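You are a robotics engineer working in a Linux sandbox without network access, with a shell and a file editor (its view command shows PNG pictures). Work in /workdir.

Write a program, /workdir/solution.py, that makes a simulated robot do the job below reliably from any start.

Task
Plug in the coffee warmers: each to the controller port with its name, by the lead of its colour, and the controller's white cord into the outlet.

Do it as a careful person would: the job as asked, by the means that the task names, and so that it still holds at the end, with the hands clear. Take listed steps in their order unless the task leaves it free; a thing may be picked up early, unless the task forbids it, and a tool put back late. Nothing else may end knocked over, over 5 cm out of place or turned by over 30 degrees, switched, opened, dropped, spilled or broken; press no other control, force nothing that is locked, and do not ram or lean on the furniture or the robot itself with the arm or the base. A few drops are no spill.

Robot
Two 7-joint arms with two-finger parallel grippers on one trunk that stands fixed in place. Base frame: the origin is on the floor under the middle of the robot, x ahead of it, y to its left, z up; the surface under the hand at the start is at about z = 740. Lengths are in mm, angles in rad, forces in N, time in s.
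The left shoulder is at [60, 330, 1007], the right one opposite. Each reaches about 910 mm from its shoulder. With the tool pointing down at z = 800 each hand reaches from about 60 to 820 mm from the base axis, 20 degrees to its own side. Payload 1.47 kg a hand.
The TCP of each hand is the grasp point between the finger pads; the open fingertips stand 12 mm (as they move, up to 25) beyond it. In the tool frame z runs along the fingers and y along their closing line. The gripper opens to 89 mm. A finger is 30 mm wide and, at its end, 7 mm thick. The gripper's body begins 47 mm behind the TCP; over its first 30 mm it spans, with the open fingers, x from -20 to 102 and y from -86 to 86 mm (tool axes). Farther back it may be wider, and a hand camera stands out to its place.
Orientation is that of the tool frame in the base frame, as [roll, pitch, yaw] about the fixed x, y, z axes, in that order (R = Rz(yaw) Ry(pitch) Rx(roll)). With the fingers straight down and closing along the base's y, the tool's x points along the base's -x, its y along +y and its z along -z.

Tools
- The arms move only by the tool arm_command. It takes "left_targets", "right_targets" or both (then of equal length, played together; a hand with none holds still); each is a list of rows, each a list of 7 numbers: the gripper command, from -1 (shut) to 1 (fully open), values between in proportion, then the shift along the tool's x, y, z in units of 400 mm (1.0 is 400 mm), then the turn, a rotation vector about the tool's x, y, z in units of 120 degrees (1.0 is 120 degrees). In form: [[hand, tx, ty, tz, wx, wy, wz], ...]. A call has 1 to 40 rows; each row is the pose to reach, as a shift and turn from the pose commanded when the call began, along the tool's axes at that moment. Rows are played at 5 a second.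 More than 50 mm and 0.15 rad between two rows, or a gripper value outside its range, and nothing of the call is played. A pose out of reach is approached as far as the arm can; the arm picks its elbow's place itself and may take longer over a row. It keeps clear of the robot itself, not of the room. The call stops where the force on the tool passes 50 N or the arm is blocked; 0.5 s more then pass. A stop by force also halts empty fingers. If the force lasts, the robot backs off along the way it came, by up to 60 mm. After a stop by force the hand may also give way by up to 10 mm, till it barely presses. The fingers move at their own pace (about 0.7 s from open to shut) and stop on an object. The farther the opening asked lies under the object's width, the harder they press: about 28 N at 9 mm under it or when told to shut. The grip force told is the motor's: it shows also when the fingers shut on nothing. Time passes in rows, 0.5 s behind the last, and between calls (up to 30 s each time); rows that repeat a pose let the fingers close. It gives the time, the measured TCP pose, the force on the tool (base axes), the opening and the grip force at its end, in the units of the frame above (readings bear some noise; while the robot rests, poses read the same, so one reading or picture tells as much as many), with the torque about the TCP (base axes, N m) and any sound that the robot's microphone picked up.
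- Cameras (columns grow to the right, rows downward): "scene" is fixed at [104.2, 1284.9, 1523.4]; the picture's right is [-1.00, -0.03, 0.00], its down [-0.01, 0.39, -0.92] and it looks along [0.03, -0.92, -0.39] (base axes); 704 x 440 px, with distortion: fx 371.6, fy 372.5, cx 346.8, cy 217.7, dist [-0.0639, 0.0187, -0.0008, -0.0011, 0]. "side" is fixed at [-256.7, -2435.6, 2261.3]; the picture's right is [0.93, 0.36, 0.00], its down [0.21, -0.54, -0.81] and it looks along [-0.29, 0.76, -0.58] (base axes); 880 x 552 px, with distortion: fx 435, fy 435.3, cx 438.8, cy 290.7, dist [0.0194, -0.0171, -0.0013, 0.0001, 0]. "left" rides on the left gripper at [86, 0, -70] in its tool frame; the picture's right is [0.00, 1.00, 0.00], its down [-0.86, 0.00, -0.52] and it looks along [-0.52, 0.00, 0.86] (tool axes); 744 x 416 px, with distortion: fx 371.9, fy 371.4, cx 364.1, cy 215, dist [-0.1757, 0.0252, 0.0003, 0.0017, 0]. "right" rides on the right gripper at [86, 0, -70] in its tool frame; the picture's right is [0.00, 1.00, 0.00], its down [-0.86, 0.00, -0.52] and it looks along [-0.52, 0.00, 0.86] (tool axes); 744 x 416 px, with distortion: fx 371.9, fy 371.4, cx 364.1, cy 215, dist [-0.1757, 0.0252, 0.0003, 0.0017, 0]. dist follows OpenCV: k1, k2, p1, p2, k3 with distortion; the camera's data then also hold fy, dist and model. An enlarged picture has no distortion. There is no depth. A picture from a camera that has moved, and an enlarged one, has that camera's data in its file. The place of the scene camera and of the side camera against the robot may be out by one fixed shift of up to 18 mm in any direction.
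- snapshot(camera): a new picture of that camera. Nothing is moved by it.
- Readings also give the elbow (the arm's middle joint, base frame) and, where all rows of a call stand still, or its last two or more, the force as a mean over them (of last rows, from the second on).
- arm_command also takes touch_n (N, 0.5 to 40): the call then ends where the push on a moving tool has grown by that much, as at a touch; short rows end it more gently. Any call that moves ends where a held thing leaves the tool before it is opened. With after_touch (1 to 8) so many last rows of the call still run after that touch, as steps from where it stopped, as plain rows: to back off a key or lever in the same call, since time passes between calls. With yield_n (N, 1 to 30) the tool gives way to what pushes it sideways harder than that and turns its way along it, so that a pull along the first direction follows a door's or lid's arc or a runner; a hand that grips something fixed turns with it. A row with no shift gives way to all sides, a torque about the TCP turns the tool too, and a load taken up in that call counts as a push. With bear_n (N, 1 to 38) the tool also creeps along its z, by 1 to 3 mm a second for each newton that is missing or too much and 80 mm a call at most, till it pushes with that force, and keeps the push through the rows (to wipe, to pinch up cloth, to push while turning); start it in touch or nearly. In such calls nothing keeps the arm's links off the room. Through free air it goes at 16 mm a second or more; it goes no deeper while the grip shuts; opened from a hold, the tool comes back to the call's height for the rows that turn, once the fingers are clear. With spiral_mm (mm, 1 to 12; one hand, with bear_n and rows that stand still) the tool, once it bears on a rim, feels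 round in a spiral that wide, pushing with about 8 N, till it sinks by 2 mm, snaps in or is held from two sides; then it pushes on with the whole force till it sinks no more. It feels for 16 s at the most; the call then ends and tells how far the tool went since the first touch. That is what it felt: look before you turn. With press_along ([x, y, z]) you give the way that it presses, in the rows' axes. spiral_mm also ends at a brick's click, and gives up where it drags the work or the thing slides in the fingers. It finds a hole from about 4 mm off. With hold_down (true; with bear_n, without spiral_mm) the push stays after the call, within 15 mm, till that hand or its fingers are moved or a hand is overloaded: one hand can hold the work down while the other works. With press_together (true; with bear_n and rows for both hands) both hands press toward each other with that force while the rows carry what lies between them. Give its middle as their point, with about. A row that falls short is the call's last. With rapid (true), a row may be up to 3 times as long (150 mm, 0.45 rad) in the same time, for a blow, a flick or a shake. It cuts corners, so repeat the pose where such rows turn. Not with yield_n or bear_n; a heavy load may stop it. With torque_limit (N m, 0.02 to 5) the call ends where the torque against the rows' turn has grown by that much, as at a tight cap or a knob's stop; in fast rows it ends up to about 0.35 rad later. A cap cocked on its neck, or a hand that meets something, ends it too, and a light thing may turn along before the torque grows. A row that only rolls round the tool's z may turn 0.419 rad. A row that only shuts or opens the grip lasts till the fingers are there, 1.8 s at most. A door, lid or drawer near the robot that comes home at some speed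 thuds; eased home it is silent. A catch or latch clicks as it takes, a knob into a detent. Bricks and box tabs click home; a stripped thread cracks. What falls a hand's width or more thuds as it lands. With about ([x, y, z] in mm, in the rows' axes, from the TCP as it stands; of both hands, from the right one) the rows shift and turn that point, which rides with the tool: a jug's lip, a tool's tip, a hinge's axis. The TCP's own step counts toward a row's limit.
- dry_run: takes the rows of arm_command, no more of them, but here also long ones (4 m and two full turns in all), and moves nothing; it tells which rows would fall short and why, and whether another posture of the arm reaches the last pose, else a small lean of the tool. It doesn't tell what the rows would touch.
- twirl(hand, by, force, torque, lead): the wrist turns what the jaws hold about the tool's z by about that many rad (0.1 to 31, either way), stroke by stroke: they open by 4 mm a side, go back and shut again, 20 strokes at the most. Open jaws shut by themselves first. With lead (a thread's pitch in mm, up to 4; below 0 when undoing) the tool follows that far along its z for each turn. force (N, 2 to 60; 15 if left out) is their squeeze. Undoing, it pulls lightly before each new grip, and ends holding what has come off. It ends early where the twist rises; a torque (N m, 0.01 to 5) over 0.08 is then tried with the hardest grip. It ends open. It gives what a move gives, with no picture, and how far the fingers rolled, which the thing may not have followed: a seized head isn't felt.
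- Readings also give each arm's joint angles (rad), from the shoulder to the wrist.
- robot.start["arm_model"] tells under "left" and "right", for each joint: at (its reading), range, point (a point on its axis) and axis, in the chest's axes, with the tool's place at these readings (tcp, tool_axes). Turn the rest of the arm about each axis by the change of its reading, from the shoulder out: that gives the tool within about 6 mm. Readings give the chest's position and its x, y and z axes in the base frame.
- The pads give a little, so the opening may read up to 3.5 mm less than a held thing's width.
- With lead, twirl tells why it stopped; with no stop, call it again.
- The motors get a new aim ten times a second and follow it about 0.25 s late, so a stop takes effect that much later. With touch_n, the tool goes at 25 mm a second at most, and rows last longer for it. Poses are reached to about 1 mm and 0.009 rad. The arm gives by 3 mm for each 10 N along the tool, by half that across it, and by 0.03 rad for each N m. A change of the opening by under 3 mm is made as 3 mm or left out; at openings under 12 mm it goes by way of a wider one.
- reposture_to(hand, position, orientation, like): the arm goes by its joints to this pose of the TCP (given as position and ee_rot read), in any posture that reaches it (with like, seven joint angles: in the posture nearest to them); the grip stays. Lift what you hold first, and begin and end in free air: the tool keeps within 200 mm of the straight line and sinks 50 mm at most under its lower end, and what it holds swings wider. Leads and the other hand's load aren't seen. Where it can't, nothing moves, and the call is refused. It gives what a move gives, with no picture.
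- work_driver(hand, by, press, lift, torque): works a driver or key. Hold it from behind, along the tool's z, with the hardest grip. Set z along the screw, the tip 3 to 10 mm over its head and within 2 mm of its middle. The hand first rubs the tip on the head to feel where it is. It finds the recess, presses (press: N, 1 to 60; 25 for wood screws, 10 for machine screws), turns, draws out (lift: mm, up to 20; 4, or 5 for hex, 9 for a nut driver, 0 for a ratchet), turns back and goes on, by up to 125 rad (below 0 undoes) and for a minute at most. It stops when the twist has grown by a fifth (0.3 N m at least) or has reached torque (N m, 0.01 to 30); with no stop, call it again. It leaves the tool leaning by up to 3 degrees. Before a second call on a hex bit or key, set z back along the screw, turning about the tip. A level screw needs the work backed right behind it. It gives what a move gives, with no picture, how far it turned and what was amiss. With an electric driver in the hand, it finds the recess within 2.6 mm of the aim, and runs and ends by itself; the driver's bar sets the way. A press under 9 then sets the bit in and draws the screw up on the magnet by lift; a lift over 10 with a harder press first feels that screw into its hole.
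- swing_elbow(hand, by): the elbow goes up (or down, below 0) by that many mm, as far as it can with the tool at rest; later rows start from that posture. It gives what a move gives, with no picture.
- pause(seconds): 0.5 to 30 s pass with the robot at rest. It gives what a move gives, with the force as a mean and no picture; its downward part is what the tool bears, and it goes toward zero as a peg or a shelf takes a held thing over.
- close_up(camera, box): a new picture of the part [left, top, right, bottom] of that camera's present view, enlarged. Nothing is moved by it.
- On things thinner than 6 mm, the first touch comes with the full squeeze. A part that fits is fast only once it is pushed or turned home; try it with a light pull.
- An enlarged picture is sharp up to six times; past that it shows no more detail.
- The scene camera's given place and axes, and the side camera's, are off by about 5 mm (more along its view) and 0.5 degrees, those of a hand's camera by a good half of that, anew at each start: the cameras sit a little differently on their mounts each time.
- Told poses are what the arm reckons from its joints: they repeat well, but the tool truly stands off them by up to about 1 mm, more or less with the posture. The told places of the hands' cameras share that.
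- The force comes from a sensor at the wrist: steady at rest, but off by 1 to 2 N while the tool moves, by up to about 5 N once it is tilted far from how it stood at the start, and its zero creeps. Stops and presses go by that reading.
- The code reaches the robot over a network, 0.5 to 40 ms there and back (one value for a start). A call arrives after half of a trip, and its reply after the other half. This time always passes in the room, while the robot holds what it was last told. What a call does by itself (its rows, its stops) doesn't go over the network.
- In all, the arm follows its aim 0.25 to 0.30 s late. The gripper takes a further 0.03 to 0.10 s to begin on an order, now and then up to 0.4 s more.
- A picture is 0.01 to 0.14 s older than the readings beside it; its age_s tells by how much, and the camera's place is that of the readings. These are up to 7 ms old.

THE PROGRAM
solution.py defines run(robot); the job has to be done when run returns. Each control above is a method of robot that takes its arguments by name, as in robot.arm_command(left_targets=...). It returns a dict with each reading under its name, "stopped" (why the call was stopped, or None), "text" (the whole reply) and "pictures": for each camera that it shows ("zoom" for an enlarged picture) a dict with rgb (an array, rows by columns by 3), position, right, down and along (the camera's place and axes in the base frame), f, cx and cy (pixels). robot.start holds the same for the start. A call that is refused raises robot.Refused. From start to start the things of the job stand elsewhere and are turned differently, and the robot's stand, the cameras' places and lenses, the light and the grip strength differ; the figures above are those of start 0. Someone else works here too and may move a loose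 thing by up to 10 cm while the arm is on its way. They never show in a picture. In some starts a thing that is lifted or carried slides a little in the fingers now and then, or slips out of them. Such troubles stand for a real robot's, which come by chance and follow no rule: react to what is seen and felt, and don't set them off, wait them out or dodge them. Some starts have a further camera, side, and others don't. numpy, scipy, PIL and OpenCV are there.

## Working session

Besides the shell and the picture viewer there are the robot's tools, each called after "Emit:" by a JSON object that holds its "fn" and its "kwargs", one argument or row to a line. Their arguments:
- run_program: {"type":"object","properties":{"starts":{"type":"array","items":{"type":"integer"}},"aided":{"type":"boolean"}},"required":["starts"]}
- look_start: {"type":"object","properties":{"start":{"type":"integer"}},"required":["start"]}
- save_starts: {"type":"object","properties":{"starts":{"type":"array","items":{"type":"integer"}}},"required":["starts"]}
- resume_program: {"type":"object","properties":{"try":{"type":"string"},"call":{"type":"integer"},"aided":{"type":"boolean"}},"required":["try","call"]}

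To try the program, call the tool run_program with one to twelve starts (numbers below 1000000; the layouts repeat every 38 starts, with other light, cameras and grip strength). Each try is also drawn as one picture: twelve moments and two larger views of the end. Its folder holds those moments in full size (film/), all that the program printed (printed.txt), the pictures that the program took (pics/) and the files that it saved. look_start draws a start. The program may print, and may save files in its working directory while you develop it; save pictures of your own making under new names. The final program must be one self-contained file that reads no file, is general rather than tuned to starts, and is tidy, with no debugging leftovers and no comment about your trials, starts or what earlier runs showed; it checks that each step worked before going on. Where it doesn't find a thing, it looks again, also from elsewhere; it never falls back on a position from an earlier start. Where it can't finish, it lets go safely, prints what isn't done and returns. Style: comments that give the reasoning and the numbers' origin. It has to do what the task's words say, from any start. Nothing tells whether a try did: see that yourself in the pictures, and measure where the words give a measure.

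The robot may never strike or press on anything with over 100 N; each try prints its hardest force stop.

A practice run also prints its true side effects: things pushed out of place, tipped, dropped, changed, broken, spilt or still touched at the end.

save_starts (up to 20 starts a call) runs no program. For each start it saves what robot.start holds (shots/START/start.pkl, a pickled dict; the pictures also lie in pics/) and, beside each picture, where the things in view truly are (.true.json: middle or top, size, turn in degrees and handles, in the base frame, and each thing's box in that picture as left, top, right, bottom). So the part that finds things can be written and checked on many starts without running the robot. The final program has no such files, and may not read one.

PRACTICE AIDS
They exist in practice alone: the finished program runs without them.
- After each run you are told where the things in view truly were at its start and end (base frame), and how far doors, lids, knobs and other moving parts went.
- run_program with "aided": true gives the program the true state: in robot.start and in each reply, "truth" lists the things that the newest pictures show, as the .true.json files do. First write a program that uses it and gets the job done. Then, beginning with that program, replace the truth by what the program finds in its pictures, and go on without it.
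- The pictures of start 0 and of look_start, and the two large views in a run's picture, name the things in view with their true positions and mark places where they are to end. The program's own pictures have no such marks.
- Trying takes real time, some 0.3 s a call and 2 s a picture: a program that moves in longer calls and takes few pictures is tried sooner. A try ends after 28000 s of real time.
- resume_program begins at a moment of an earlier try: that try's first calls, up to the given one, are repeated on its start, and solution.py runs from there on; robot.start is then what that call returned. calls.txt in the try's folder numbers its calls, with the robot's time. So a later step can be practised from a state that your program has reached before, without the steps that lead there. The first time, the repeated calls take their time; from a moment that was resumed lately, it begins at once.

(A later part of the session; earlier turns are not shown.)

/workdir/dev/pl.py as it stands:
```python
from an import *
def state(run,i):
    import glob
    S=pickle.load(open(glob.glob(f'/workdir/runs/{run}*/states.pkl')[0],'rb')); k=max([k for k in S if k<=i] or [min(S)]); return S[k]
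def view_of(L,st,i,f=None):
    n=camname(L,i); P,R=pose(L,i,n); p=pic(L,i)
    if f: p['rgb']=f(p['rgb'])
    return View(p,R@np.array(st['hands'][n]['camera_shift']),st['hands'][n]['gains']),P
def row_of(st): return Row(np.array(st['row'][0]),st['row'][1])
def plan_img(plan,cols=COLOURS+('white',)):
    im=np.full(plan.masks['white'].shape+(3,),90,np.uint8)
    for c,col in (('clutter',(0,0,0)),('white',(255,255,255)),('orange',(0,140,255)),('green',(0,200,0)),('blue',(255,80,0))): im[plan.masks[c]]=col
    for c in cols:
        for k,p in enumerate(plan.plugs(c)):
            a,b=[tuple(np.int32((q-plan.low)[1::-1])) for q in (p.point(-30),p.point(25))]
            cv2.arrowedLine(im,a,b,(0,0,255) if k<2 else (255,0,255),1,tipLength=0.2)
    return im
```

```bash
cd /workdir && sed -n 950,1383p dev/core.py
```

```text
        opening = plug.kind.opening + 3  # 4 mm to each side: room to pass its front, but none for a cord
        start = self.grip_position(landing, angles, hand.opening)
        end = self.grip_position(plug.grip, angles, opening)
        along = (end - start) @ way * way
        hand.shift(end - start - along + 0.7 * Z, step=2, touch_n=8)
        hand.grip(opening)
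        hand.shift(along, step=2, touch_n=8)
        hand.shift(-0.7 * Z)

    def pick_up(self, hand, plug, plan, turn=0):
        """Grip a plug that lies on the table.  Returns it as then seen, or None if it is hemmed in."""
        kind = plug.kind
        way = next(self.ways_in(hand, plug, plan, turn), None)
        if way is None:
            return None
        near = self.hover(hand, *way)
        seen = [p for p in near.plugs(plug.colour) if np.linalg.norm(p.front - plug.front) < 40]
        plug = self.confirm(hand, *seen, plug)
        if plug is None:
            raise Setback("the plug is no longer there")
        for landing, angles, opening in self.ways_in(hand, plug, plan, turn):
            # So near, the hand's shadow leaves only the coloured leads to be told from the table.
            if not near.in_the_way(plug.colour, landing, plug.yaw, kind.width, opening) & set(COLOURS):
                break
        else:
            return None
        hand.opening = opening
        if self.touch_down(hand, self.grip_position(landing, angles, opening), angles) > 3:
            raise Setback("the fingers came down on something")
        if np.linalg.norm(landing - plug.grip) > 1:
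            self.comb(hand, plug, landing, angles)
        # A leaning hand's lower finger rises as it shuts; the hand sinks by as much.
        sink = (hand.opening - kind.width) / 2 * abs(np.sin(np.radians(angles[2])))
        hand.opening = 0
        hand.play([(-sink * Z @ hand.axes, np.zeros(3))] * 5)
        if abs(hand.width - kind.width) > 2.5:
            raise Setback(f"the fingers shut to {hand.width} mm on the {plug.colour} plug")
        return plug

    def lift(self, hand, height):
        """Raise what is held by `height`, and draw back to where the hand can turn (85 mm from the row)."""
        hand.move(hand.position + 12 * Z, step=6)
        back = max(85 - self.row.gap(hand.position), 0)
        hand.move(hand.position + (height - 12) * Z - back * self.row.inward, step=15)

    def let_go(self, hand):
        """Open enough to leave a plug without stirring its neighbours, and rise clear."""
        hand.grip(min(max(hand.width, hand.opening) + 12, OPEN))
        hand.shift(30 * Z)

    # Making a plug fit to be picked up

    def free_spot(self, hand, plan, plug, yaw, shunned=()):
        """Where a plug's front may be laid: clear of other things and of the shunned places, near by, in reach."""
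        room = cv2.distanceTransform(np.uint8(~plan.others(plug.colour)), cv2.DIST_L2, 5)
        spots = plug.front + grid(np.arange(-220, 121, 10), np.arange(-200, 201, 10), [0])
        body = spots[:, None] + np.arange(-70, 11, 10)[:, None] * axes(yaw)[:, 0]
        score = np.minimum(plan.at(room, body).min(1), 40) - 0.06 * np.linalg.norm(spots - plug.front, axis=1)
        if len(shunned):
            score += np.minimum(np.linalg.norm((spots[:, None] - shunned)[..., :2], axis=2).min(1), 55)
        score -= 0.5 * np.maximum(110 - self.row.gap(body).min(1), 0) + np.maximum(NEAREST - body[..., 0].min(1), 0)
        score -= np.maximum(np.linalg.norm((spots - hand.shoulder)[:, :2], axis=1) - 620, 0)
        # Toward the cord it always has slack; the other way it might tug at the far end.
        score -= 0.3 * np.maximum((spots - plug.front) @ axes(plug.yaw)[:, 0], 0)
        return spots[score.argmax()]

    def lay_down(self, hand, position, angles):
        hand.move(np.append(position[:2], hand.position[2]), angles, step=20)
        hand.shift((self.table + TIPS + 1 - hand.position[2]) * Z, step=4, touch_n=4)
        self.let_go(hand)

    def beside_seated(self, point):
        """How far a point of the table lies from the seated plugs, whose cords hang out to 80 mm."""
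        hanging = [s.place - out * self.row.inward for s in self.sockets if s.filled for out in range(0, 81, 10)]
        return min((np.linalg.norm((point - p)[:2]) for p in hanging), default=np.inf)

    def draw_out(self, hand, plug, spots, plan):
        """Move a lead's end off the first of these spots and onto none of them.

        It is gripped by the free hold that is nearest to that spot.  Returns whether there was one.
        """
        holds = plan.holds(plug)
        for i in np.argsort([np.linalg.norm(hold[0] - spots[0]) for hold in holds]):
            point, yaw, width = holds[i]
            point, opening = np.append(point[:2], self.table + width / 2), width + 13
            stances = [a for turn in (0, 180) if (a := self.stance(hand, [point], yaw + turn, opening, 0)) is not None]
            free = not plan.in_the_way(plug.colour, point, yaw, width, opening + 2)
            if stances and free and self.beside_seated(point) > 30:
                break
        else:
            return False
        angles = stances[0]
        near = self.hover(hand, point, angles, opening)
        zone = point + grid(np.arange(-12, 13), np.arange(-opening / 2, opening / 2 + 0.1), [0]) @ axes(yaw).T
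        own = near.at(near.masks[plug.colour], zone)
        if own.sum() < 10 * CORD:
            raise Setback(f"the {plug.colour} lead is no longer there")
        self.touch_down(hand, self.grip_position(zone[own].mean(0), angles, opening), angles)
        hand.grip(0)
        if not 1 < hand.width < width + 5:
            raise Setback(f"the fingers shut to {hand.width} mm on the {plug.colour} lead")
        # The lead moves along with the hand up to some 50 mm beyond the hold.
        end = np.array([hold[0] for hold in holds[:i + 10]]) - plug.front
        spot = self.free_spot(hand, plan, plug, plug.yaw, np.concatenate([spot - end for spot in spots]))
        # From a far hold the plug only follows a pull along the cord.
        goal = hand.position + spot - plug.front + 0.25 * (point - plug.front)
        goal[0] = max(goal[0], NEAREST)
        # The bend behind a seated plug gives 40 mm of slack.
        for anchor in (s.place for s in self.sockets if s.filled and s.colour == plug.colour):
            share = (np.linalg.norm(point - anchor) + 40) / np.linalg.norm(goal - anchor)
            goal = anchor + min(share, 1) * (goal - anchor)
        # A barrel plug is lifted over its neighbours; the mains plug is dragged, so that it stays upright.
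        self.lift(hand, min(25 + 0.6 * np.linalg.norm(point - plug.front), 110) if plug.kind is BARREL else 20)
        # A lead that is caught somewhere is left there: 5 N may pull a plug out.
        hand.shift((goal - hand.position) * [1, 1, 0], step=5, touch_n=4)
        self.lay_down(hand, hand.position, angles)
        return True

    def hook(self, hand, plug, plan):
        """Sweep a lead's end away from the devices with shut fingers, slanted in behind its plug or cord.

        At 40 degrees only the fingertips come near the wall.  Their lower edge
        then stands 15 mm from it, and the lead's own width is needed besides.
        Returns whether there was need of this and a place for it, 50 mm from any seated plug.
        """
        inward = self.row.inward
        angles = np.array([self.row.yaw + 90 * hand.side, 0, -40 * hand.side])

        def landing(point, width):
            return point + min(width + 6, self.row.gap(point) - 15) * inward

        def fitness(hold):
            point, _, width = hold
            others = plan.in_the_way(plug.colour, landing(point, width) + 3 * inward, self.row.yaw + 90, 0, 0)
            return min(self.row.gap(point) - width - 15, 0), not others - {plug.colour}

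        holds = [hold for hold in plan.holds(plug, 270)
                 if self.row.gap(hold[0]) < CORD_ROOM + 15 and self.beside_seated(hold[0]) > 50
                 and hand.reaches(hold[0] + 90 * Z, angles)]
        if not holds or self.row.gap(plug.grip) > CORD_ROOM:
            return False
        point, _, width = max(holds, key=fitness)
        edge = np.append(landing(point, width)[:2], self.table)
        position = edge - tool_axes(angles) @ [0, FINGER * hand.side, TIPS]
        self.make_way(hand)
        hand.travel(position + 70 * Z, angles, 0)
        self.touch_down(hand, position, angles)
        hand.shift(0.7 * Z)
        far = max(self.row.gap(point) + 30, PLUG_ROOM if width > CORD else CORD_ROOM)
        stopped = hand.shift(-(far - width - self.row.gap(edge)) * inward, step=4, touch_n=8)
        hand.shift(20 * Z + 4 * inward)
        if stopped:
            raise Setback(f"the {plug.colour} lead could not be swept out")
        return True

    def uncover(self, socket):
        """A plug that is nowhere to be seen is in its socket after all, or hidden and is drawn out by its cord."""
        socket.tries += 3
        self.check(socket, snapped=False)
        if socket.filled:
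            return
        if socket.kind is BARREL:
            plan = self.overview(socket.hand, socket.place[1])
            for end in plan.ends(socket.colour, self.side_of(socket)):
                if self.draw_out(socket.hand, end, [end.front], plan):
                    return
        raise Setback(f"the {socket.colour} plug was not found")

    def turn_round(self, hand, plug, plan):
        """Turn a plug that points where the wrist cannot follow, gripping it the other way round."""
        plug = self.pick_up(hand, plug, plan, turn=180)
        if plug is None:
            return False
        # Of the turns that the wrist can make, the one that leaves the plug best for the next grip.
        turns = [t for t in range(-150, 151, 10) if hand.wrist_yaw(hand.position, hand.angles[0] + t, 15) is not None
                 and abs(hand.wrist_yaw(hand.position, hand.angles[0] + t) - hand.angles[0] - t) < 1]
        turn = min(turns, key=lambda t: abs(wrap(plug.yaw + t - 60 * hand.side)) + 0.2 * abs(t))
        goal = self.free_spot(hand, plan, plug, plug.yaw + turn) - GRIP_BACK * axes(plug.yaw + turn)[:, 0]
        self.lift(hand, 30)
        self.lay_down(hand, goal, (hand.angles[0] + turn, 0, 0))
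        return True

    # Plugging in

    def in_hand(self, hand, kind, front, pitch):
        """Where the held plug's front now is in the tool frame, and its pitch against the hand."""
        if abs(hand.width - kind.width) > 2.5:
            raise Setback("the plug has left the fingers")
        frame = hand.axes @ tool_axes((0, 0, 0)) @ axes(0, pitch)
        place = hand.position + hand.axes @ (front * [1, 0, 1])  # the fingers centre it
        view = hand.look_closely(place - (kind.length / 2 + 2) * frame[:, 0], 62)
        offset, strength = fit_from_behind(view, kind.held(hand.width), kind.cord, place, frame, [3.5, 0.3, 3.5, 7])
        if strength < PLAIN:
            raise Setback("the held plug was not made out")
        return (place + frame @ offset[:3] - hand.position) @ hand.axes, pitch + offset[3]

    def aim(self, socket, front, pitch):
        """The tool pose at which a held plug's pins just reach the socket; `front` is in the tool frame."""
        hand, kind = socket.hand, socket.kind
        pins = front + tool_axes((0, 0, 0)) @ axes(0, pitch)[:, 0] * kind.pins
        # Leaning toward the device, the hand would soon touch it; the socket takes up the rest.
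        tilt = max(-pitch, -3)
        # A round plug may be rolled, which brings the wrist nearer to its shoulder.
        for roll in range(0, 31 if kind is BARREL else 1, 5):
            angles = np.array([self.row.yaw, tilt, -roll * hand.side])
            position = socket.place - tool_axes(angles) @ pins
            if hand.reaches(position + kind.pins * self.row.inward, angles):
                break
        return position, angles

    def push_home(self, socket, mouth, angles):
        """Push till the plug snaps in; at the TCP's place `mouth` its pins just reach the socket.

        Returns how deep the hand got.  The arm gives like a spring of 2.5 N a mm
        and dips as it does, so each step also sets the hand upright again and
        yields to what the socket pushes sideways.
        """
        hand, inward, pins = socket.hand, self.row.inward, socket.kind.pins
        hand.sounds, rest = hand.sounds.replace("snap", ""), hand.force

        def step(ahead):
            force = hand.force - rest
            give = np.clip(0.15 * (force - force @ inward * inward), -1, 1) + 0.15 * ahead * Z
            upright = Rotation.from_matrix(tool_axes(angles) @ hand.axes.T).as_rotvec(degrees=True)
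            return hand.shift(ahead * inward + give, step=1.5, turn=0.7 * upright)

        hand.shift(((mouth - hand.position) @ inward + pins) * inward, step=1.0, touch_n=4)
        for _ in range(30):
            depth, push = (hand.position - mouth) @ inward, (rest - hand.force) @ inward
            # Plugs take up to 35 N.  Deeper than the pins are long, the plug is sliding in the fingers.
            # It snaps in 2 mm short of home, and 20 N take it the rest of the way.
            most = 20 if "snap" in hand.sounds else 41 if depth > 2.5 else 14
            if push > most or depth > pins + 3 or step(2.0):
                break
        for _ in range(6):
            push = (rest - hand.force) @ inward
            if push < 2:
                break
            step(-push / 3.2)
        return depth

    def insert(self, socket, plug, plan):
        """Carry the plug that has just been gripped to the socket and push it home."""
        hand, kind, inward = socket.hand, socket.kind, self.row.inward
        front, pitch = (plug.front - hand.position) @ hand.axes, 0.0
        self.lift(hand, 55)
        mouth, angles = self.aim(socket, front * [1, 0, 1], pitch)
        hand.move(np.append((mouth - 45 * inward)[:2], hand.position[2]), angles, step=25)
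        # Should the pins miss, they are tried a little to each side.
        for miss in (0 * Z, 1.5 * Z, -2 * Z, 2 * Y, -2 * Y):
            hand.move(mouth - 22 * inward, angles, step=10)
            front, pitch = self.in_hand(hand, kind, front, pitch)
            # It has to stand out of the fingers (15 mm), lie well between their tips and about level.
            if -front[0] < 17.5 or front[2] > TIPS - 1 or not -14 < pitch < (9 if kind is BARREL else 5):
                break
            mouth, angles = self.aim(socket, front, pitch)
            hand.settle(mouth + miss - 4 * inward, angles)
            if self.push_home(socket, mouth + miss, angles) > 2.5 or "snap" in hand.sounds:
                self.let_go(hand)
                return
            hand.shift(-5 * inward)
        goal = self.free_spot(hand, plan, Plug(plug.colour, socket.place - 110 * inward, 0), 0) - GRIP_BACK * X
        self.lay_down(hand, goal, (self.row.yaw, 0, 0))
        raise Setback(f"the {plug.colour} plug did not go in and was laid down")

    def standoff(self, socket):
        """How far the plug in this socket still stands out, or None if there is none."""
        kind, frame = socket.kind, axes(self.row.yaw)
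        guess = socket.place - kind.pins / 3 * self.row.inward
        view = self.study(socket.hand, socket.place - 20 * self.row.inward, 70)
        if kind is BARREL:
            shoulder = view.project(guess + np.arange(-30, -18)[:, None] * self.row.inward)
            there = np.median(sample(view.tint(socket.colour), shoulder[None])) > 15
        else:
            there = fit_outlet(view, self.row, socket.place) is None
        if not there:
            return None
        offset, _ = fit_from_behind(view, kind.seated, kind.cord, guess, frame, [kind.pins / 2, 0.7, 0.7, 2])
        # The camera looks down at 45 degrees, so a plug that seems high seems as much farther in.
        return kind.pins / 3 - offset[0] - offset[2]

    def press_home(self, socket):
        """Push a plug home by its shoulder, the fingers astride its relief.

        This takes no friction, so it works where the plug has slid in the grip.
        """
        hand, kind, inward = socket.hand, socket.kind, self.row.inward
        mouth, angles = self.aim(socket, np.array([-kind.length - 15, 0, TIPS - kind.width / 2 - 2]), 0)
        start = mouth + (kind.pins - socket.standoff - 3) * inward
        hand.opening = kind.width + 14
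        hand.move(start + 40 * Z, angles)
        hand.settle(start, angles)
        hand.grip(kind.neck + 1)
        self.push_home(socket, mouth, angles)
        hand.shift(-2 * inward)
        self.let_go(hand)

    def check(self, socket, snapped):
        """See whether this socket's plug is home, and press it home if it is only part of the way in.

        The camera tells that to 2 mm, so a plug that was heard to snap in gets the benefit of the doubt.
        """
        socket.standoff = self.standoff(socket)
        for _ in range(2):
            if socket.filled and socket.standoff > (HOME if snapped else HOME / 2):
                self.press_home(socket)
                socket.standoff, snapped = self.standoff(socket), True

    # The order of work

    def rank(self, socket, plugs, plan):
        """Sorts the sockets so that no loose plug ends up under a lead that is plugged in.

        First come the plugs that have to be swept out from the devices.  Of those
        that can be picked up, next are the ones that lie against another loose
        lead, which would drag them along; then those whose cord will cover no other
        plug: it leaves its socket within a fan, between straight out and 45 degrees
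        toward its other end, till it is back where it lay.  What has often failed comes last.
        """
        plug, side = plugs[socket], self.side_of(socket)
        way = next(self.ways_in(socket.hand, plug, plan, self.turn_for(socket.hand, plug)), None)
        cramped = way is None and self.row.gap(plug.grip) < CORD_ROOM
        tangled = plan.in_the_way(plug.colour, plug.grip, plug.yaw, plug.kind.width, plug.kind.width - 2)
        tangled &= {p.colour for p in plugs.values()}
        far = max(self.row.gap(plug.front), 150) + 40
        covered = 0
        for grip in (p.grip for p in plugs.values() if p is not plug):
            aside, out = side * (socket.place[1] - grip[1]), self.row.gap(grip)
            covered = max(covered, min(aside + 40, out + 10 - aside, far - out))
        combing = 0 if way is None else round(np.linalg.norm(way[0] - plug.grip))
        return socket.tries // 5, not cramped, way is None, not tangled, covered // 15, combing, side * socket.place[1]

    def turn_for(self, hand, plug):
        """0 if the wrist can follow this plug, else 180."""
        return 180 * (hand.wrist_yaw(plug.grip, plug.yaw) is None)

    def take(self, socket, plug, plan):
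        """Plug a plug in, or at least turn it round for that.  Returns whether it could be picked up."""
        hand = socket.hand
        if self.turn_for(hand, plug):
            return self.turn_round(hand, plug, plan)
        plug = self.pick_up(hand, plug, plan)
        if plug is None:
            return False
        self.insert(socket, plug, plan)
        self.check(socket, snapped="snap" in hand.sounds)
        return True

    def work_on(self, sockets):
        """One step toward filling one of these sockets, which all belong to one hand."""
        found = self.search(sockets)
        if found is None:
            self.uncover(min(sockets, key=lambda s: s.tries))
            return
        socket, plugs, plan = found
        hand, plug = socket.hand, plugs[socket]
        print(f"{socket}: {plug.colour} plug at {np.round(plug.front[:2])}, heading {plug.yaw:.0f}")
        socket.tries += 1
        socket.stuck = socket.stuck + 1 if np.linalg.norm(plug.front - socket.seen) < 5 else 0
        socket.seen = plug.front
        # Pulling at a lead may drag the others into a tangle, so it is the last resort; the outermost goes first.
        spots = [plug.grip] + [p.grip for p in plugs.values() if p is not plug]
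        close = plan.in_the_way(plug.colour, plug.grip, plug.yaw, plug.kind.width, plug.kind.opening + 8)
        leads = sorted((p for p in plugs.values() if p is plug or p.colour in close),
                       key=lambda p: -self.row.gap(min((hold[0] for hold in plan.holds(p)),
                                                       key=lambda point: np.linalg.norm(point - plug.grip))))
        steps = [partial(self.take, socket, plug, plan), partial(self.hook, hand, plug, plan)]
        steps += [partial(self.draw_out, hand, p, spots, plan) for p in leads]
        # The first step that can be taken is taken; when two have changed nothing, the others get their turn.
        first = max(socket.stuck - 1, 0) % len(steps)
        if not any(step() for step in steps[first:] + steps[:first]):
            raise Setback(f"the {plug.colour} plug cannot be got at")

    def release(self, hand):
        """Put down whatever the hand still holds; by the devices that may be a plug in its socket."""
        if hand.opening == 0 and hand.width > 1:
            if self.row.gap(hand.position) > 50:
                hand.shift((self.table + TIPS - hand.position[2]) * Z, step=4, touch_n=4)
            self.let_go(hand)

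    def attempt(self, step, *arguments):
        """Take a step; after a setback both hands let go.  Returns whether it went through."""
        try:
            step(*arguments)
            return True
        except (Setback, self.robot.Refused) as setback:
            print(f"setback: {setback}")
            for hand in (self.left, self.right):
                self.release(hand)
            return False

    def empty(self):
        """The sockets to serve next: those of the first device that has any left."""
        for device in ("controller", "warmer", "outlet"):
            if sockets := [s for s in self.sockets if s.device == device and not s.filled and s.tries < MOST_TRIES]:
                return sockets
        return []

    def fill(self):
        # The bound also ends a run of setbacks that no socket is charged with.
        for _ in range(4 * MOST_TRIES):
            if sockets := self.empty():
                self.attempt(self.work_on, sockets)

    def popped(self):
        """Whether a plug was heard to come out: a later step may have pulled at its cord."""
        return "pop" in self.left.sounds + self.right.sounds

    def inspect(self):
        for socket in sorted(self.sockets, key=lambda s: -s.place[1]):
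            self.attempt(self.check, socket, not self.popped())

    def run(self):
        if self.attempt(self.survey) or self.attempt(self.survey):
            self.fill()
            if self.popped():
                self.inspect()
                self.fill()
            if not self.attempt(self.find_outlet):
                self.attempt(self.find_outlet)
            for _ in range(3):
                self.fill()
                self.inspect()
                if not self.empty():
                    break
        for hand in (self.right, self.left):
            self.attempt(self.park, hand)
        undone = [str(s) for s in self.sockets if not s.filled or s.standoff > HOME]
        undone += ["the ports"] * (not self.sockets) + ["the outlet"] * (len(self.sockets) < 7)
        print(f"not done: {', '.join(undone)}" if undone else "all seven plugs are in")


def run(robot):
    Job(robot).run()
```

```bash
cd /workdir && cat dev/hooks.py dev/build.sh dev/resume.py dev/short.py dev/ed.py; ls; ls runs 2>/dev/null | tail -20
```

```text
# ======================= DEV HOOKS =======================
import pickle as _pk, time as _tm, traceback as _tb
_run = run
_LOG = []
_STATE = {}
_STATES = {}
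_BASE = [0]
class _Proxy:
    def __init__(s, robot):
        s._r = robot; s.start = robot.start; s.Refused = robot.Refused
        _LOG.append(('start', {}, _pack(robot.start)))
    def __getattr__(s, name):
        f = getattr(s._r, name)
        def call(**kw):
            try: r = f(**kw)
            except s.Refused as e:
                print('    [refused]', name, str(e)[:200]); raise
            _LOG.append((name, kw, _pack(r)))
            if r.get('truth'): _STATE['truth'] = r['truth']
            if r.get('stopped') and 'touch_n' not in kw: print('    [stopped]', _n(), r['stopped'])
            for l in r['text'].splitlines():
                if l.startswith('heard') and 'snap' not in l: print('    [', _n(), l, ']')
            return r
        return call
def _pack(r):
    d = dict(r); d['pictures'] = {}
    for k, p in r.get('pictures', {}).items():
        q = dict(p); q['rgb'] = cv2.imencode('.png', p['rgb'])[1]; d['pictures'][k] = q
    return d
def _n(): return _BASE[0] + len(_LOG) - 1
def _truth(kind, front, frame):
    ts = [t for t in _STATE.get('truth', []) if 'plug' in t['name']]
    c = front + frame[:, 0] * (-15.7 if kind is BARREL else -13)
    if not ts: return ''
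    t = min(ts, key=lambda t: np.linalg.norm(c - t['centre']))
    return f"err {np.round((c - t['centre']) @ frame, 1)} tilt {t['tilt']}"
_fp = fit_lying; _FITS = []
def fit_lying(view, plug):
    _FITS.append(_fp(view, plug)); return _FITS[-1]
_cf = Job.confirm
def _confirm(s, *a):
    _FITS.clear(); r = _cf(s, *a); p, met = max(_FITS, key=lambda f: f[1])
    print(f'    [lying {_n()}] {np.round(p.front,1)} yaw {p.yaw:.1f} pitch {p.pitch:.1f} met {met:.2f}', [round(float(f[1]), 2) for f in _FITS], _truth(p.kind, p.front, axes(p.yaw, p.pitch)))
    return r
Job.confirm = _confirm
_fb = fit_from_behind
def fit_from_behind(view, layers, cord, front, frame, spread):
    o, st = _fb(view, layers, cord, front, frame, spread); kind = BARREL if cord is BARREL.cord else MAINS
    print(f'    [behind {_n()}] {np.round(o,1)} strength {st:.2f}', _truth(kind, front + frame @ o[:3], frame @ axes(0, o[3])))
    return o, st
for _name in ('uncover', 'comb', 'draw_out', 'hook', 'turn_round', 'press_home', 'lay_down', 'inspect'):
    if hasattr(Job, _name):
        def _w(s, *a, _f=getattr(Job, _name), _m=_name, **k):
            n = _n(); extra = ''
            if _m == 'comb': extra = f'{np.round((a[2] - a[1].grip) @ axes(a[1].yaw))[:2]} open {a[0].opening}'
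            r = True
            try: r = _f(s, *a, **k); return r
            finally:
                if r is not False: print(f'    [{_m} {n}]', *[x.colour for x in a if isinstance(x, Plug)], extra)
        setattr(Job, _name, _w)
_sv = Job.survey
def _survey(s):
    _sv(s)
    print('[cal]', np.round(s.left.camera_shift, 1), np.round(s.right.camera_shift, 1), 'row', np.round(s.row.origin, 1), round(s.row.yaw, 2), 'call', len(_LOG)-1)
    print('[sockets]', ' '.join(f'{k.colour[0]}{k.device[0]}{np.round(k.place,1)}' for k in s.sockets))
Job.survey = _survey
_td = Job.touch_down
def _touch(s, hand, p, a):
    h = _td(s, hand, p, a); print(f'    [touch {_n()}] {h:.1f} angles {np.round(a,1)}'); return h
Job.touch_down = _touch
_ih = Job.in_hand
def _inh(s, *a):
    f, p = _ih(s, *a); print(f'    held at {np.round(f, 1)} pitch {p:.1f}'); return f, p
Job.in_hand = _inh
_so = Job.standoff
def _sto(s, k):
    o = _so(s, k); print(f'    standoff {k} {o if o is None else round(o, 1)}'); return o
Job.standoff = _sto
_ph = Job.push_home
def _push(s, k, mouth, angles):
    n = len(_LOG); h = k.hand; rest = h.force; d = _ph(s, k, mouth, angles); out = []
    for l in _LOG[n:]:
        r = l[2]; p = np.array(r[h.name + '_position']) - mouth; f = np.array(r[h.name + '_ft_force']) - rest
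        out.append(f"{p[0]:.1f}/{-f[0]:.0f}" + ('*' if 'snap' in r['text'] else ''))
        if 'snap' in r['text']: out[-1] += f"({p[1]:.1f},{p[2]:.1f})"
    print('    push', ' '.join(out)); return d
Job.push_home = _push
_rk = Job.rank
def _rank(s, k, plugs, plan):
    r = _rk(s, k, plugs, plan); p = plugs[k]
    print(f'      rank {k.colour} gap {s.row.gap(p.point(-22)):.0f} y {p.point(-22)[1]:.0f} yaw {p.yaw:.0f}', [int(x) for x in r[:6]]); return r
Job.rank = _rank
_wo = Job.work_on
def _snap(s):
    return dict(row=(s.row.origin.tolist(), s.row.yaw),
        sockets=[(k.colour, k.device, k.place.tolist(), k.hand.name, k.standoff) for k in s.sockets],
        hands={h.name: dict(camera_shift=h.camera_shift.tolist(), gains=np.array(h.gains, float).tolist(), opening=float(h.opening), angles=h.angles.tolist()) for h in (s.left, s.right)})
def _work(s, k):
    _STATES[_BASE[0] + len(_LOG)-1] = _snap(s)
    print(f'[call {_BASE[0] + len(_LOG)-1}]'); return _wo(s, k)
Job.work_on = _work
def run(robot):
    np.set_printoptions(suppress=True); t = _tm.process_time()
    try: _run(_Proxy(robot))
    except Exception: print(_tb.format_exc())
    finally:
        _pk.dump(_LOG, open('log.pkl', 'wb')); _pk.dump(_STATES, open('states.pkl', 'wb')); print('[cpu]', round(_tm.process_time() - t), 'pics', sum(len(l[2]['pictures']) for l in _LOG))
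_run2 = run
def run(robot):
    import builtins, io
    buf = io.StringIO(); real = builtins.print
    def _p(*a, **k): real(*a, **k, file=buf)
    globals()['print'] = _p
    try: _run2(robot)
    finally:
        open('trace.txt', 'w').write(buf.getvalue())
        lines = [l for l in buf.getvalue().splitlines() if any(w in l for w in ('setback', 'not done', 'Error', 'stopped', 'heard: p', 'heard: t', 'refused', '[cpu', '[hook', '[comb', '[uncover', '[draw', '[turn', '[press', 'seven'))]
        real('\n'.join(l[:130] for l in lines[-12:]))
cd /workdir; cat dev/core.py dev/hooks.py $1 > solution.py; python3 -c "import solution"
"""usage: resume.py RUN CALL [extra.py] -> builds solution.py that goes on from that call"""
import sys, pickle, glob, os, numpy as np
run, call = sys.argv[1], int(sys.argv[2])
d = glob.glob(f'/workdir/runs/{run}*')[0]
st = pickle.load(open(d + '/states.pkl', 'rb'))
state = st[max([c for c in st if c <= call] or [min(st)])]
L = pickle.load(open(d + '/log.pkl', 'rb'))
s0 = L[0][2]
if 'arm_model' not in s0 or 'left' not in s0['pictures']:
    s0 = pickle.load(open(sorted(glob.glob('/workdir/runs/*_' + d.split('_')[-1] + '/log.pkl'))[0], 'rb'))[0][2]
keep = dict(arm_model=s0['arm_model'], pics={k: dict(f=float(p['f']), cx=float(p['cx']), cy=float(p['cy'])) for k, p in s0['pictures'].items()},
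            post={n: list(map(float, s0[f'{n}_joint angles'])) for n in ('left', 'right')})
def plain(o):
    if isinstance(o, dict): return {k: plain(v) for k, v in o.items()}
    if isinstance(o, (list, tuple, np.ndarray)): return [plain(v) for v in o]
    if isinstance(o, np.generic): return o.item()
    return o
txt = f'''
_RS = {plain(state)!r}
_RK = {plain(keep)!r}
_BASE[0] = {call}
_ji = Job.__init__
def _init(s, robot):
    robot.start = dict(robot.start, arm_model=_RK['arm_model'], pictures={{k: dict(v, rgb=np.zeros((416, 744, 3), np.uint8)) for k, v in _RK['pics'].items()}})
    _ji(s, robot)
    for h in (s.left, s.right):
        for k, v in _RS['hands'][h.name].items(): setattr(h, k, np.array(v) if isinstance(v, list) else v)
        h.read(robot.start)
    s.row = Row(np.array(_RS['row'][0]), _RS['row'][1])
    s.sockets = [Socket(c, d, np.array(p), getattr(s, h), f) for c, d, p, h, f in _RS['sockets']]
Job.__init__ = _init
Job.survey = lambda s: None
'''
for extra in sys.argv[3:]: txt += open(extra).read()
open('/tmp/_resume.py', 'w').write(txt)
os.system('sh /workdir/dev/build.sh /tmp/_resume.py')
print(os.path.basename(d), call)

def _short(s):
    s.fill()
    print('all seven (short)' if all(k.filled for k in s.sockets) else 'not done (short)')
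Job.run = _short
P='/workdir/dev/core.py'
s=open(P).read()
def rep(a,b,n=1):
    global s
    assert s.count(a)==n,(a,s.count(a))
    s=s.replace(a,b)
def between(a,b,new):
    global s
    assert s.count(a)==1,(a,s.count(a))
    i=s.index(a); j=s.index(b,i); s=s[:i]+new+s[j:]
def save(): open(P,'w').write(s)
dev
pics
runs
shots
solution.py
start0
view
023_start54
023_start55
023_start56
024_start52
025_start42
026_start42
027_start42
028_start42
029_start80
029_start81
029_start82
029_start85
029_start86
029_start88
029_start89
029_start90
029_start91
029_start92
029_start93
029_start94
```

```bash
cd /workdir && cat runs/029_start88/trace.txt | cut -c1-200 | head -150; ls runs/029_start88
```

```text
[cal] [0.2 0.1 2.3] [ 1.3  1.5 -1.6] row [700.  -22.2 740. ] 0.1 call 39
[sockets] oc[ 700.2 -277.9  779.8] ow[699.5 165.4 780.2] gc[ 700.7 -141.9  779.6] gw[699.4 325.5 780.3] bc[ 700.2 -209.9  779.9] bw[699.7   5.6 780.2]
[call 39]
      rank orange gap 166 y -203 yaw -90 [0, 1, 0, 1, 2, 0]
      rank green gap 137 y -280 yaw -88 [0, 1, 0, 1, 0, 0]
      rank blue gap 61 y -241 yaw -92 [0, 1, 0, 1, 1, 0]
    [lying 44] [ 564.6 -302.9  745.4] yaw -90.7 pitch 1.2 met 0.93 [0.93, 0.93, 0.74, 0.28] 
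the controller's REGULAR port: green plug at [ 565. -303.], heading -91
    [lying 48] [ 564.9 -301.5  745.3] yaw -90.2 pitch -1.9 met 0.96 [0.95, 0.95, 0.49, 0.43, 0.95, 0.96, 0.5, 0.44] 
    [touch 54] 0.1 angles [-90.2   0.    0. ]
    [behind 60] [ 1.3 -0.   1.1  0.8] strength 0.40 
    held at [-23.3  -0.   19. ] pitch 0.8
    push 1.0/-1 1.5/2 3.0/4 4.0/7 5.1/9 6.2/10 7.9/10 9.6/10*(0.2,0.5) 9.7/16 9.8/23 9.6/2
    [behind 78] [ 2.5  0.2  0.7 -0.5] strength 0.47 
    standoff the controller's REGULAR port 0.0
[call 78]
      rank orange gap 165 y -203 yaw -90 [0, 1, 0, 1, 2, 0]
      rank blue gap 61 y -241 yaw -92 [0, 1, 0, 1, 1, 0]
    [lying 83] [ 637.8 -263.9  745.9] yaw -94.7 pitch 1.9 met 0.98 [0.98, 0.97, 0.83, 0.25] 
the controller's HOT WATER port: blue plug at [ 638. -264.], heading -95
    [lying 87] [ 638.3 -262.8  745.6] yaw -93.6 pitch -1.9 met 0.98 [0.98, 0.97, 0.51, 0.49, 0.98, 0.97, 0.7, 0.27] 
    [touch 91] 0.0 angles [-93.6   0.    5. ]
    [behind 97] [1.3 0.  0.5 0.6] strength 0.42 
    held at [-22.6   0.   20.6] pitch 0.6
    push 4.1/-1 4.0/3 4.9/6 6.4/10 7.9/9 9.6/9*(0.2,-0.1) 10.5/13 10.5/19 10.6/23 10.4/6 10.3/1
    [behind 115] [ 2.6  0.1  0.7 -0.2] strength 0.47 
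    standoff the controller's HOT WATER port -0.1
[call 115]
      rank orange gap 165 y -202 yaw -89 [0, 1, 0, 1, 0, 0]
    [lying 120] [ 534.7 -226.   746.3] yaw -91.6 pitch 0.0 met 0.85 [0.85, 0.82, 0.82, 0.28] 
the controller's DECAF port: orange plug at [ 535. -226.], heading -92
    [lying 124] [ 534.8 -224.4  745.7] yaw -91.6 pitch -1.8 met 0.96 [0.96, 0.96, 0.56, 0.41, 0.96, 0.96, 0.57, 0.41] 
    [touch 132] 0.2 angles [-91.6   0.    0. ]
    [behind 138] [2.3 0.1 0.6 1.5] strength 0.48 
    held at [-24.4   0.1  19.2] pitch 1.5
    push 4.0/-0 4.4/5 5.2/7 5.8/9 6.9/14 9.0/13 10.0/13*(0.2,-0.0) 11.2/16 11.3/23 11.1/2 11.0/1
    [behind 154] [ 2.2  0.   0.9 -1. ] strength 0.54 
    standoff the controller's DECAF port 0.1
[call 154]
      rank orange gap 142 y 291 yaw 87 [0, 1, 0, 0, 0, 10]
      rank green gap 134 y 250 yaw 88 [0, 1, 0, 0, 3, 50]
      rank blue gap 25 y 342 yaw 80 [0, 0, 1, 1, 0, 0]
    [lying 161] [678.  366.8 746.3] yaw 82.3 pitch 1.1 met 0.95 [0.93, 0.93, 0.95, 0.35] 
the warmer's HOT WATER port: blue plug at [678. 367.], heading 82
    [touch 167] -2.5 angles [ 90.1   0.  -40. ]
    [hook 161] blue 
[call 170]
      rank orange gap 142 y 292 yaw 87 [0, 1, 0, 0, 0, 10]
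      rank green gap 133 y 252 yaw 86 [0, 1, 0, 0, 3, 50]
      rank blue gap 74 y 341 yaw 81 [0, 1, 0, 1, 0, 0]
    [lying 175] [558.9 317.  746.4] yaw 87.6 pitch -0.2 met 0.84 [0.83, 0.83, 0.84, 0.45] 
the warmer's DECAF port: orange plug at [559. 317.], heading 88
    [lying 179] [557.9 316.1 746.3] yaw 87.7 pitch -1.6 met 0.97 [0.97, 0.97, 0.56, 0.45, 0.96, 0.96, 0.6, 0.25] 
    [touch 184] 0.2 angles [87.7  0.  -0. ]
    [comb 184] orange [10.  0.] open 19.0
    [behind 194] [ 0.3  0.5 -0.6 -3.4] strength 0.36 
    held at [-22.5   0.5  20. ] pitch -3.4
    push 2.8/-0 2.9/5 3.6/6 4.3/9 4.9/13 5.2/15 5.7/19 6.3/20 10.6/16 10.7/17 13.4/16 13.3/4 13.2/3 13.3/1
    [behind 213] [ 1.4 -0.   0.1  0.5] strength 0.43 
    standoff the warmer's DECAF port 1.7
[call 213]
      rank green gap 64 y 162 yaw 26 [0, 1, 0, 1, 1, 10]
      rank blue gap 74 y 341 yaw 80 [0, 1, 0, 1, 0, 0]
    [lying 218] [628.9 365.2 745.8] yaw 82.6 pitch 1.8 met 0.97 [0.96, 0.97, 0.82, 0.37] 
the warmer's HOT WATER port: blue plug at [629. 365.], heading 83
    [lying 222] [627.4 365.2 745.9] yaw 81.5 pitch -2.0 met 0.97 [0.97, 0.96, 0.51, 0.48, 0.97, 0.87, 0.7, 0.28] 
    [touch 229] 0.1 angles [81.5  0.  -0. ]
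    [behind 235] [1.6 0.2 0.5 0.6] strength 0.40 
    held at [-23.4   0.2  19. ] pitch 0.6
    push 4.2/-0 4.3/5 5.2/7 6.0/9 6.7/11 9.7/10*(0.3,-0.4) 10.7/11 11.0/17 11.0/21 10.7/1
    [behind 252] [ 3.2  0.  -0.2 -0.9] strength 0.40 
    standoff the warmer's HOT WATER port 0.2
[call 252]
      rank green gap 64 y 164 yaw 34 [0, 1, 0, 1, 0, 0]
    [lying 257] [654.8 178.8 745.9] yaw 36.8 pitch 0.7 met 0.93 [0.92, 0.93, 0.83, 0.35] 
the warmer's REGULAR port: green plug at [655. 179.], heading 37
    [lying 261] [653.9 180.1 745.9] yaw 36.5 pitch -1.8 met 0.81 [0.81, 0.51, 0.6, 0.25] 
setback: the green plug cannot be got at
[call 261]
      rank green gap 64 y 164 yaw 34 [0, 1, 0, 1, 0, 0]
    [lying 266] [654.9 178.7 745.8] yaw 36.7 pitch 0.7 met 0.93 [0.93, 0.93, 0.83, 0.25] 
the warmer's REGULAR port: green plug at [655. 179.], heading 37
    [lying 270] [653.8 180.  745.9] yaw 36.6 pitch -1.3 met 0.84 [0.84, 0.51, 0.59, 0.25] 
setback: the green plug cannot be got at
[call 270]
      rank green gap 64 y 164 yaw 34 [0, 1, 0, 1, 0, 0]
    [lying 275] [654.8 178.7 745.9] yaw 36.8 pitch 0.7 met 0.93 [0.93, 0.93, 0.83, 0.35] 
the warmer's REGULAR port: green plug at [655. 179.], heading 37
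    [lying 279] [653.9 180.1 746. ] yaw 36.6 pitch -1.4 met 0.82 [0.82, 0.53, 0.6, 0.26] 
setback: the green plug cannot be got at
[call 279]
      rank green gap 64 y 164 yaw 34 [0, 1, 0, 1, 0, 0]
    [lying 284] [654.8 178.5 745.9] yaw 36.8 pitch 0.7 met 0.93 [0.92, 0.93, 0.83, 0.36] 
the warmer's REGULAR port: green plug at [655. 179.], heading 37
    [lying 288] [653.9 180.3 745.9] yaw 36.5 pitch -1.6 met 0.84 [0.84, 0.51, 0.58, 0.24] 
setback: the green plug cannot be got at
[call 288]
      rank green gap 64 y 164 yaw 34 [0, 1, 0, 1, 0, 0]
    [lying 293] [655.5 178.3 745.8] yaw 36.7 pitch 0.6 met 0.93 [0.93, 0.93, 0.83, 0.25] 
the warmer's REGULAR port: green plug at [655. 178.], heading 37
    [lying 297] [653.8 180.3 746. ] yaw 36.6 pitch -1.3 met 0.84 [0.84, 0.57, 0.5, 0.23] 
setback: the green plug cannot be got at
[call 297]
      rank green gap 64 y 164 yaw 35 [1, 1, 0, 1, 0, 0]
    [lying 302] [654.9 178.4 745.7] yaw 36.9 pitch 0.8 met 0.93 [0.93, 0.93, 0.83, 0.35] 
the warmer's REGULAR port: green plug at [655. 178.], heading 37
    [lying 306] [654.  180.1 746. ] yaw 36.6 pitch -1.1 met 0.84 [0.84, 0.5, 0.64, 0.26] 
setback: the green plug cannot be got at
[call 306]
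      rank green gap 64 y 163 yaw 34 [1, 1, 0, 1, 0, 0]
    [lying 311] [655.2 178.5 745.8] yaw 37.1 pitch 1.1 met 0.93 [0.93, 0.93, 0.83, 0.35] 
the warmer's REGULAR port: green plug at [655. 178.], heading 37
    [lying 315] [653.9 180.1 746. ] yaw 36.5 pitch -1.4 met 0.84 [0.84, 0.51, 0.5, 0.27] 
setback: the green plug cannot be got at
[call 315]
      rank green gap 64 y 164 yaw 34 [1, 1, 0, 1, 0, 0]
    [lying 320] [654.6 178.7 745.9] yaw 36.6 pitch 0.5 met 0.93 [0.92, 0.93, 0.9, 0.35] 
the warmer's REGULAR port: green plug at [655. 179.], heading 37
    [lying 324] [654.  180.1 745.6] yaw 36.5 pitch -1.8 met 0.82 [0.82, 0.51, 0.61, 0.26] 
setback: the green plug cannot be got at
[call 324]
      rank green gap 64 y 164 yaw 34 [1, 1, 0, 1, 0, 0]
    [lying 329] [655.6 178.8 745.5] yaw 37.9 pitch 1.9 met 0.97 [0.93, 0.93, 0.97, 0.35] 
the warmer's REGULAR port: green plug at [656. 179.], heading 38
    [lying 333] [653.7 180.1 745.9] yaw 36.5 pitch -0.9 met 0.86 [0.86, 0.53, 0.48, 0.25] 
setback: the green plug cannot be got at
[call 333]
      rank green gap 64 y 164 yaw 35 [1, 1, 0, 1, 0, 0]
    [lying 338] [654.9 178.5 745.7] yaw 37.2 pitch 1.1 met 0.93 [0.93, 0.93, 0.83, 0.36] 
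the warmer's REGULAR port: green plug at [655. 179.], heading 37
    [lying 342] [653.8 180.2 745.8] yaw 36.5 pitch -1.4 met 0.84 [0.84, 0.51, 0.57, 0.24] 
setback: the green plug cannot be got at
[call 342]
      rank green gap 64 y 164 yaw 34 [2, 1, 0, 1, 0, 0]
    [lying 347] [655.  178.8 745.9] yaw 36.7 pitch 0.7 met 0.93 [0.93, 0.93, 0.83, 0.35] 
the warmer's REGULAR port: green plug at [655. 179.], heading 37
    [lying 351] [653.9 180.5 745.8] yaw 36.5 pitch -2.2 met 0.84 [0.84, 0.52, 0.57, 0.23] 
setback: the green plug cannot be got at
[call 351]
      rank green gap 64 y 164 yaw 34 [2, 1, 0, 1, 0, 0]
    [lying 356] [655.8 178.7 745.8] yaw 37.8 pitch 1.8 met 0.95 [0.93, 0.93, 0.95, 0.26] 
the warmer's REGULAR port: green plug at [656. 179.], heading 38
    [lying 360] [653.9 180.3 746. ] yaw 36.6 pitch -1.4 met 0.86 [0.86, 0.5, 0.49, 0.24] 
setback: the green plug cannot be got at
[call 360]
      rank green gap 64 y 164 yaw 34 [2, 1, 0, 1, 0, 0]
    [lying 365] [655.  178.7 745.8] yaw 37.0 pitch 0.8 met 0.93 [0.92, 0.93, 0.83, 0.24] 
the warmer's REGULAR port: green plug at [655. 179.], heading 37
    [lying 369] [653.7 180.1 746. ] yaw 36.5 pitch -1.2 met 0.82 [0.82, 0.52, 0.59, 0.24] 
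setback: the green plug cannot be got at
calls.txt
film
film.png
log.pkl
pics
printed.txt
solution.py
states.pkl
trace.txt
```

```bash
cd /workdir && cat dev/t10.py dev/t11.py dev/ov.py dev/t7.py dev/t8.py; python dev/t10.py 2>&1 | tail -40
```

```text
import pickle, glob, re, numpy as np
for d in sorted(glob.glob('/workdir/runs/0[12][0-9]_*')):
    if int(d.split('/')[-1][:3]) < 14: continue
    try: L = pickle.load(open(d + '/log.pkl', 'rb')); T = open(d + '/trace.txt').read()
    except Exception as e: continue
    base = 0
    ws = []
    for i, (name, kw, r) in enumerate(L):
        if name == 'close_up' and L[i-1][0] == 'arm_command':
            h = kw['camera']; p = L[i-1]
            rows = p[1].get(h + '_targets')
            if rows and rows[-1][0] == -1 and p[2][h + '_grip_width'] > 3: ws.append(p[2][h + '_grip_width'])
    pushes = re.findall(r'push (.*)', T)
    nos = [p for p in pushes if '*' not in p]
    top = max([int(x) for p in pushes for x in re.findall(r'/(\d+)', p)] or [0])
    print(d.split('/')[-1], ws, 'top', top, 'nosnap', len(nos))
    for p in nos: print('        ', p[:150])
from pl import *
import glob, collections
T=collections.defaultdict(list); ims=[]; lab=[]
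for d in sorted(glob.glob('/workdir/runs/0[12][0-9]_*')):
    if int(d.split('/')[-1][:3]) < 14: continue
    L = pickle.load(open(d + '/log.pkl', 'rb'))
    for i in range(2,len(L)-6):
        name,kw,r=L[i]
        if name!='arm_command': continue
        h='left' if 'left_targets' in kw else 'right'; rows=kw[h+'_targets']
        if rows[-1][0]!=-1 or L[i-1][0]!='arm_command' or h+'_targets' not in L[i-1][1] or L[i-1][1][h+'_targets'][-1][0]==-1: continue
        w=r[h+'_grip_width']; P,R=pose(L,i,h)
        if not 10<w<17 or P[2]>775: continue
        lean=round(np.degrees(np.arccos(-R[2,2]))/2.5)*2.5
        T[lean].append(w)
        if w>13.3+0.07*lean:
            j=next((j for j in range(i,i+7) if L[j][0]=='close_up'),None)
            print(d.split('/')[-1],i,lean,w,j)
            if j: ims.append(cv2.resize(cv2.cvtColor(pic(L,j)['rgb'],cv2.COLOR_RGB2BGR),(560,314))); lab.append(f'{d[-11:]} {w} lean {lean}')
for k in sorted(T): print(k,len(T[k]),dict(sorted(collections.Counter(T[k]).items())))
montage(ims,2,'/workdir/view/b.png',1,lab)
from pl import *
run=sys.argv[1]; a,b=int(sys.argv[2]),int(sys.argv[3]); L=load(run); ims=[];lab=[]
for i in range(a,min(b,len(L))):
    if L[i][0]=='snapshot' and abs(pose(L,i,camname(L,i))[0][2]-1100)<5:
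        st=state(run,i); v,P=view_of(L,st,i); plan=Plan(v,row_of(st),np.array([510.,P[1]]),(520,900),5)
        im=plan_img(plan); r=int(row_of(st).origin[0]-250); cv2.line(im,(0,r),(900,r),(0,255,255),1)
        for s in st['sockets']: cv2.circle(im,(int(s[2][1]-plan.low[1]),r+6),5,{'orange':(0,140,255),'green':(0,200,0),'blue':(255,80,0),'white':(255,255,255)}[s[0]],-1)
        ims.append(im[r-330:r+15,100:800]); lab.append(str(i))
montage(ims,2,'/workdir/view/'+(sys.argv[4] if len(sys.argv)>4 else 'a.png'),1.0,lab)
import sys, pickle, numpy as np
np.set_printoptions(suppress=True, precision=1, linewidth=200)
run, a, b, hand = sys.argv[1], int(sys.argv[2]), int(sys.argv[3]), sys.argv[4]
log = pickle.load(open(f'runs/{run}/log.pkl', 'rb'))
for n in range(a, b + 1):
    name, kw, r = log[n]
    if hand + '_position' in r:
        print(n, name, {k: v for k, v in kw.items() if 'targets' not in k and k not in ('like', 'orientation')}, np.array(r[hand + '_position']), np.round(np.degrees(r[hand + '_ee_rot'])), 'F', np.array(r[hand + '_ft_force']), 'w', r[hand + '_grip_width'], 'J', np.round(r[hand + '_joint angles'], 2).tolist(), r.get('stopped'))
        extra = [l for l in r['text'].splitlines() if not l.startswith(('left_', 'right_', 'time', 'chest'))]
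        if extra: print('      ', ' | '.join(extra)[:260])
    else: print(n, name)
from pl import *
run=sys.argv[1]; L=load(run); ims=[]
idx=[int(a) for a in sys.argv[2:]]
for i in idx:
    im=cv2.cvtColor(pic(L,i)['rgb'],cv2.COLOR_RGB2BGR); ims.append(cv2.resize(im,(int(im.shape[1]*416/im.shape[0]),416)))
w=max(i.shape[1] for i in ims); ims=[np.pad(i,((0,0),(0,w-i.shape[1]),(0,0))) for i in ims]
montage(ims,2,'/workdir/view/b.png',0.9,[str(i) for i in idx])
020_start77 [12.8, 12.8, 12.8, 12.8, 12.8, 12.8, 28.0] top 25 nosnap 0
020_start79 [12.9, 12.9, 12.9, 13.3, 12.9, 12.9, 28.1] top 25 nosnap 0
021_start40 [13.2, 12.9, 12.9, 12.9, 12.9, 13.2, 28.0] top 25 nosnap 0
021_start42 [12.7, 13.1, 12.7, 12.7, 12.7, 12.7, 27.9] top 24 nosnap 0
021_start44 [13.6, 13.9, 12.7, 12.7, 12.7, 12.7, 27.9] top 26 nosnap 0
021_start49 [13.9, 12.9, 12.9, 13.3, 12.9, 12.9, 27.9] top 24 nosnap 0
022_start12 [12.8, 13.1, 12.8, 12.8, 14.4, 13.7, 28.1] top 25 nosnap 0
022_start13 [12.8, 12.8, 12.8, 13.6, 12.8, 12.8, 28.1] top 24 nosnap 0
022_start14 [13.1, 12.7, 12.7, 12.7, 12.7, 13.7, 27.9] top 24 nosnap 0
022_start15 [14.1, 12.9, 12.9, 13.7, 12.9, 12.9, 28.1] top 25 nosnap 0
022_start16 [13.3, 13.3, 12.8, 13.9, 12.8, 12.8, 28.1] top 24 nosnap 0
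022_start17 [13.6, 12.9, 12.9, 12.9, 13.6, 12.9, 28.1] top 25 nosnap 0
022_start18 [13.0, 13.3, 13.0, 13.0, 13.0, 13.0, 28.1] top 24 nosnap 0
022_start19 [12.9, 13.7, 12.9, 13.7, 12.9, 12.9, 28.1] top 25 nosnap 0
023_start42 [12.7, 13.1, 12.7, 12.7, 12.7, 12.7, 27.9] top 25 nosnap 0
023_start44 [12.7, 12.7, 12.7, 12.7, 12.7, 12.7, 27.9] top 27 nosnap 0
023_start48 [12.9, 12.9, 12.9, 12.9, 12.9, 12.9, 28.1] top 24 nosnap 0
023_start50 [12.8, 13.2, 12.8, 12.8, 12.8, 12.8, 28.0] top 26 nosnap 0
023_start52 [12.8, 12.8, 12.8, 12.8, 12.8, 12.8, 28.1] top 25 nosnap 0
023_start54 [14.1, 13.7, 12.8, 14.1, 12.8, 12.8, 27.9] top 25 nosnap 0
023_start55 [14.0, 12.8, 12.8, 13.2, 12.8, 12.8, 28.0] top 36 nosnap 0
023_start56 [12.9, 12.9, 12.9, 12.9, 12.9, 13.7, 28.0] top 26 nosnap 0
024_start52 [12.8, 28.1] top 24 nosnap 0
025_start42 [27.9] top 24 nosnap 0
026_start42 [12.7, 12.7, 12.7] top 23 nosnap 0
027_start42 [12.7, 13.1, 12.7, 12.7, 13.1] top 24 nosnap 0
028_start42 [12.7, 12.7, 12.7] top 24 nosnap 0
029_start80 [12.8, 13.2, 12.8, 12.8, 12.8, 12.8, 27.9] top 27 nosnap 0
029_start81 [12.7, 12.7, 12.7, 12.7, 12.7, 12.7, 27.9] top 24 nosnap 0
029_start82 [12.9, 12.9, 12.9, 14.8, 12.9, 14.0, 28.0] top 25 nosnap 0
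029_start85 [12.8, 12.8, 12.8, 12.8, 12.8, 12.8, 28.0] top 25 nosnap 0
029_start86 [12.8, 12.8, 12.8, 12.8, 12.8, 12.8, 28.2] top 25 nosnap 0
029_start88 [13.0, 13.3, 13.0, 14.4, 13.0, 28.1] top 25 nosnap 1
         2.8/-0 2.9/5 3.6/6 4.3/9 4.9/13 5.2/15 5.7/19 6.3/20 10.6/16 10.7/17 13.4/16 13.3/4 13.2/3 13.3/1
029_start89 [12.8, 12.8, 12.8, 14.0, 12.8, 12.8, 28.1] top 25 nosnap 0
029_start90 [13.2, 12.7, 12.7, 12.7, 12.7, 13.5, 28.1] top 25 nosnap 0
029_start91 [13.6, 12.7, 12.7, 13.6, 12.7, 12.7, 28.0] top 24 nosnap 0
029_start92 [12.9, 12.9, 12.9, 13.7, 12.9, 12.9, 28.0] top 24 nosnap 0
029_start93 [14.0, 12.7, 12.7, 12.7, 12.7, 12.7, 28.1] top 25 nosnap 0
029_start94 [12.8, 13.3, 12.8, 12.8, 12.8, 12.8, 28.1] top 24 nosnap 0
```

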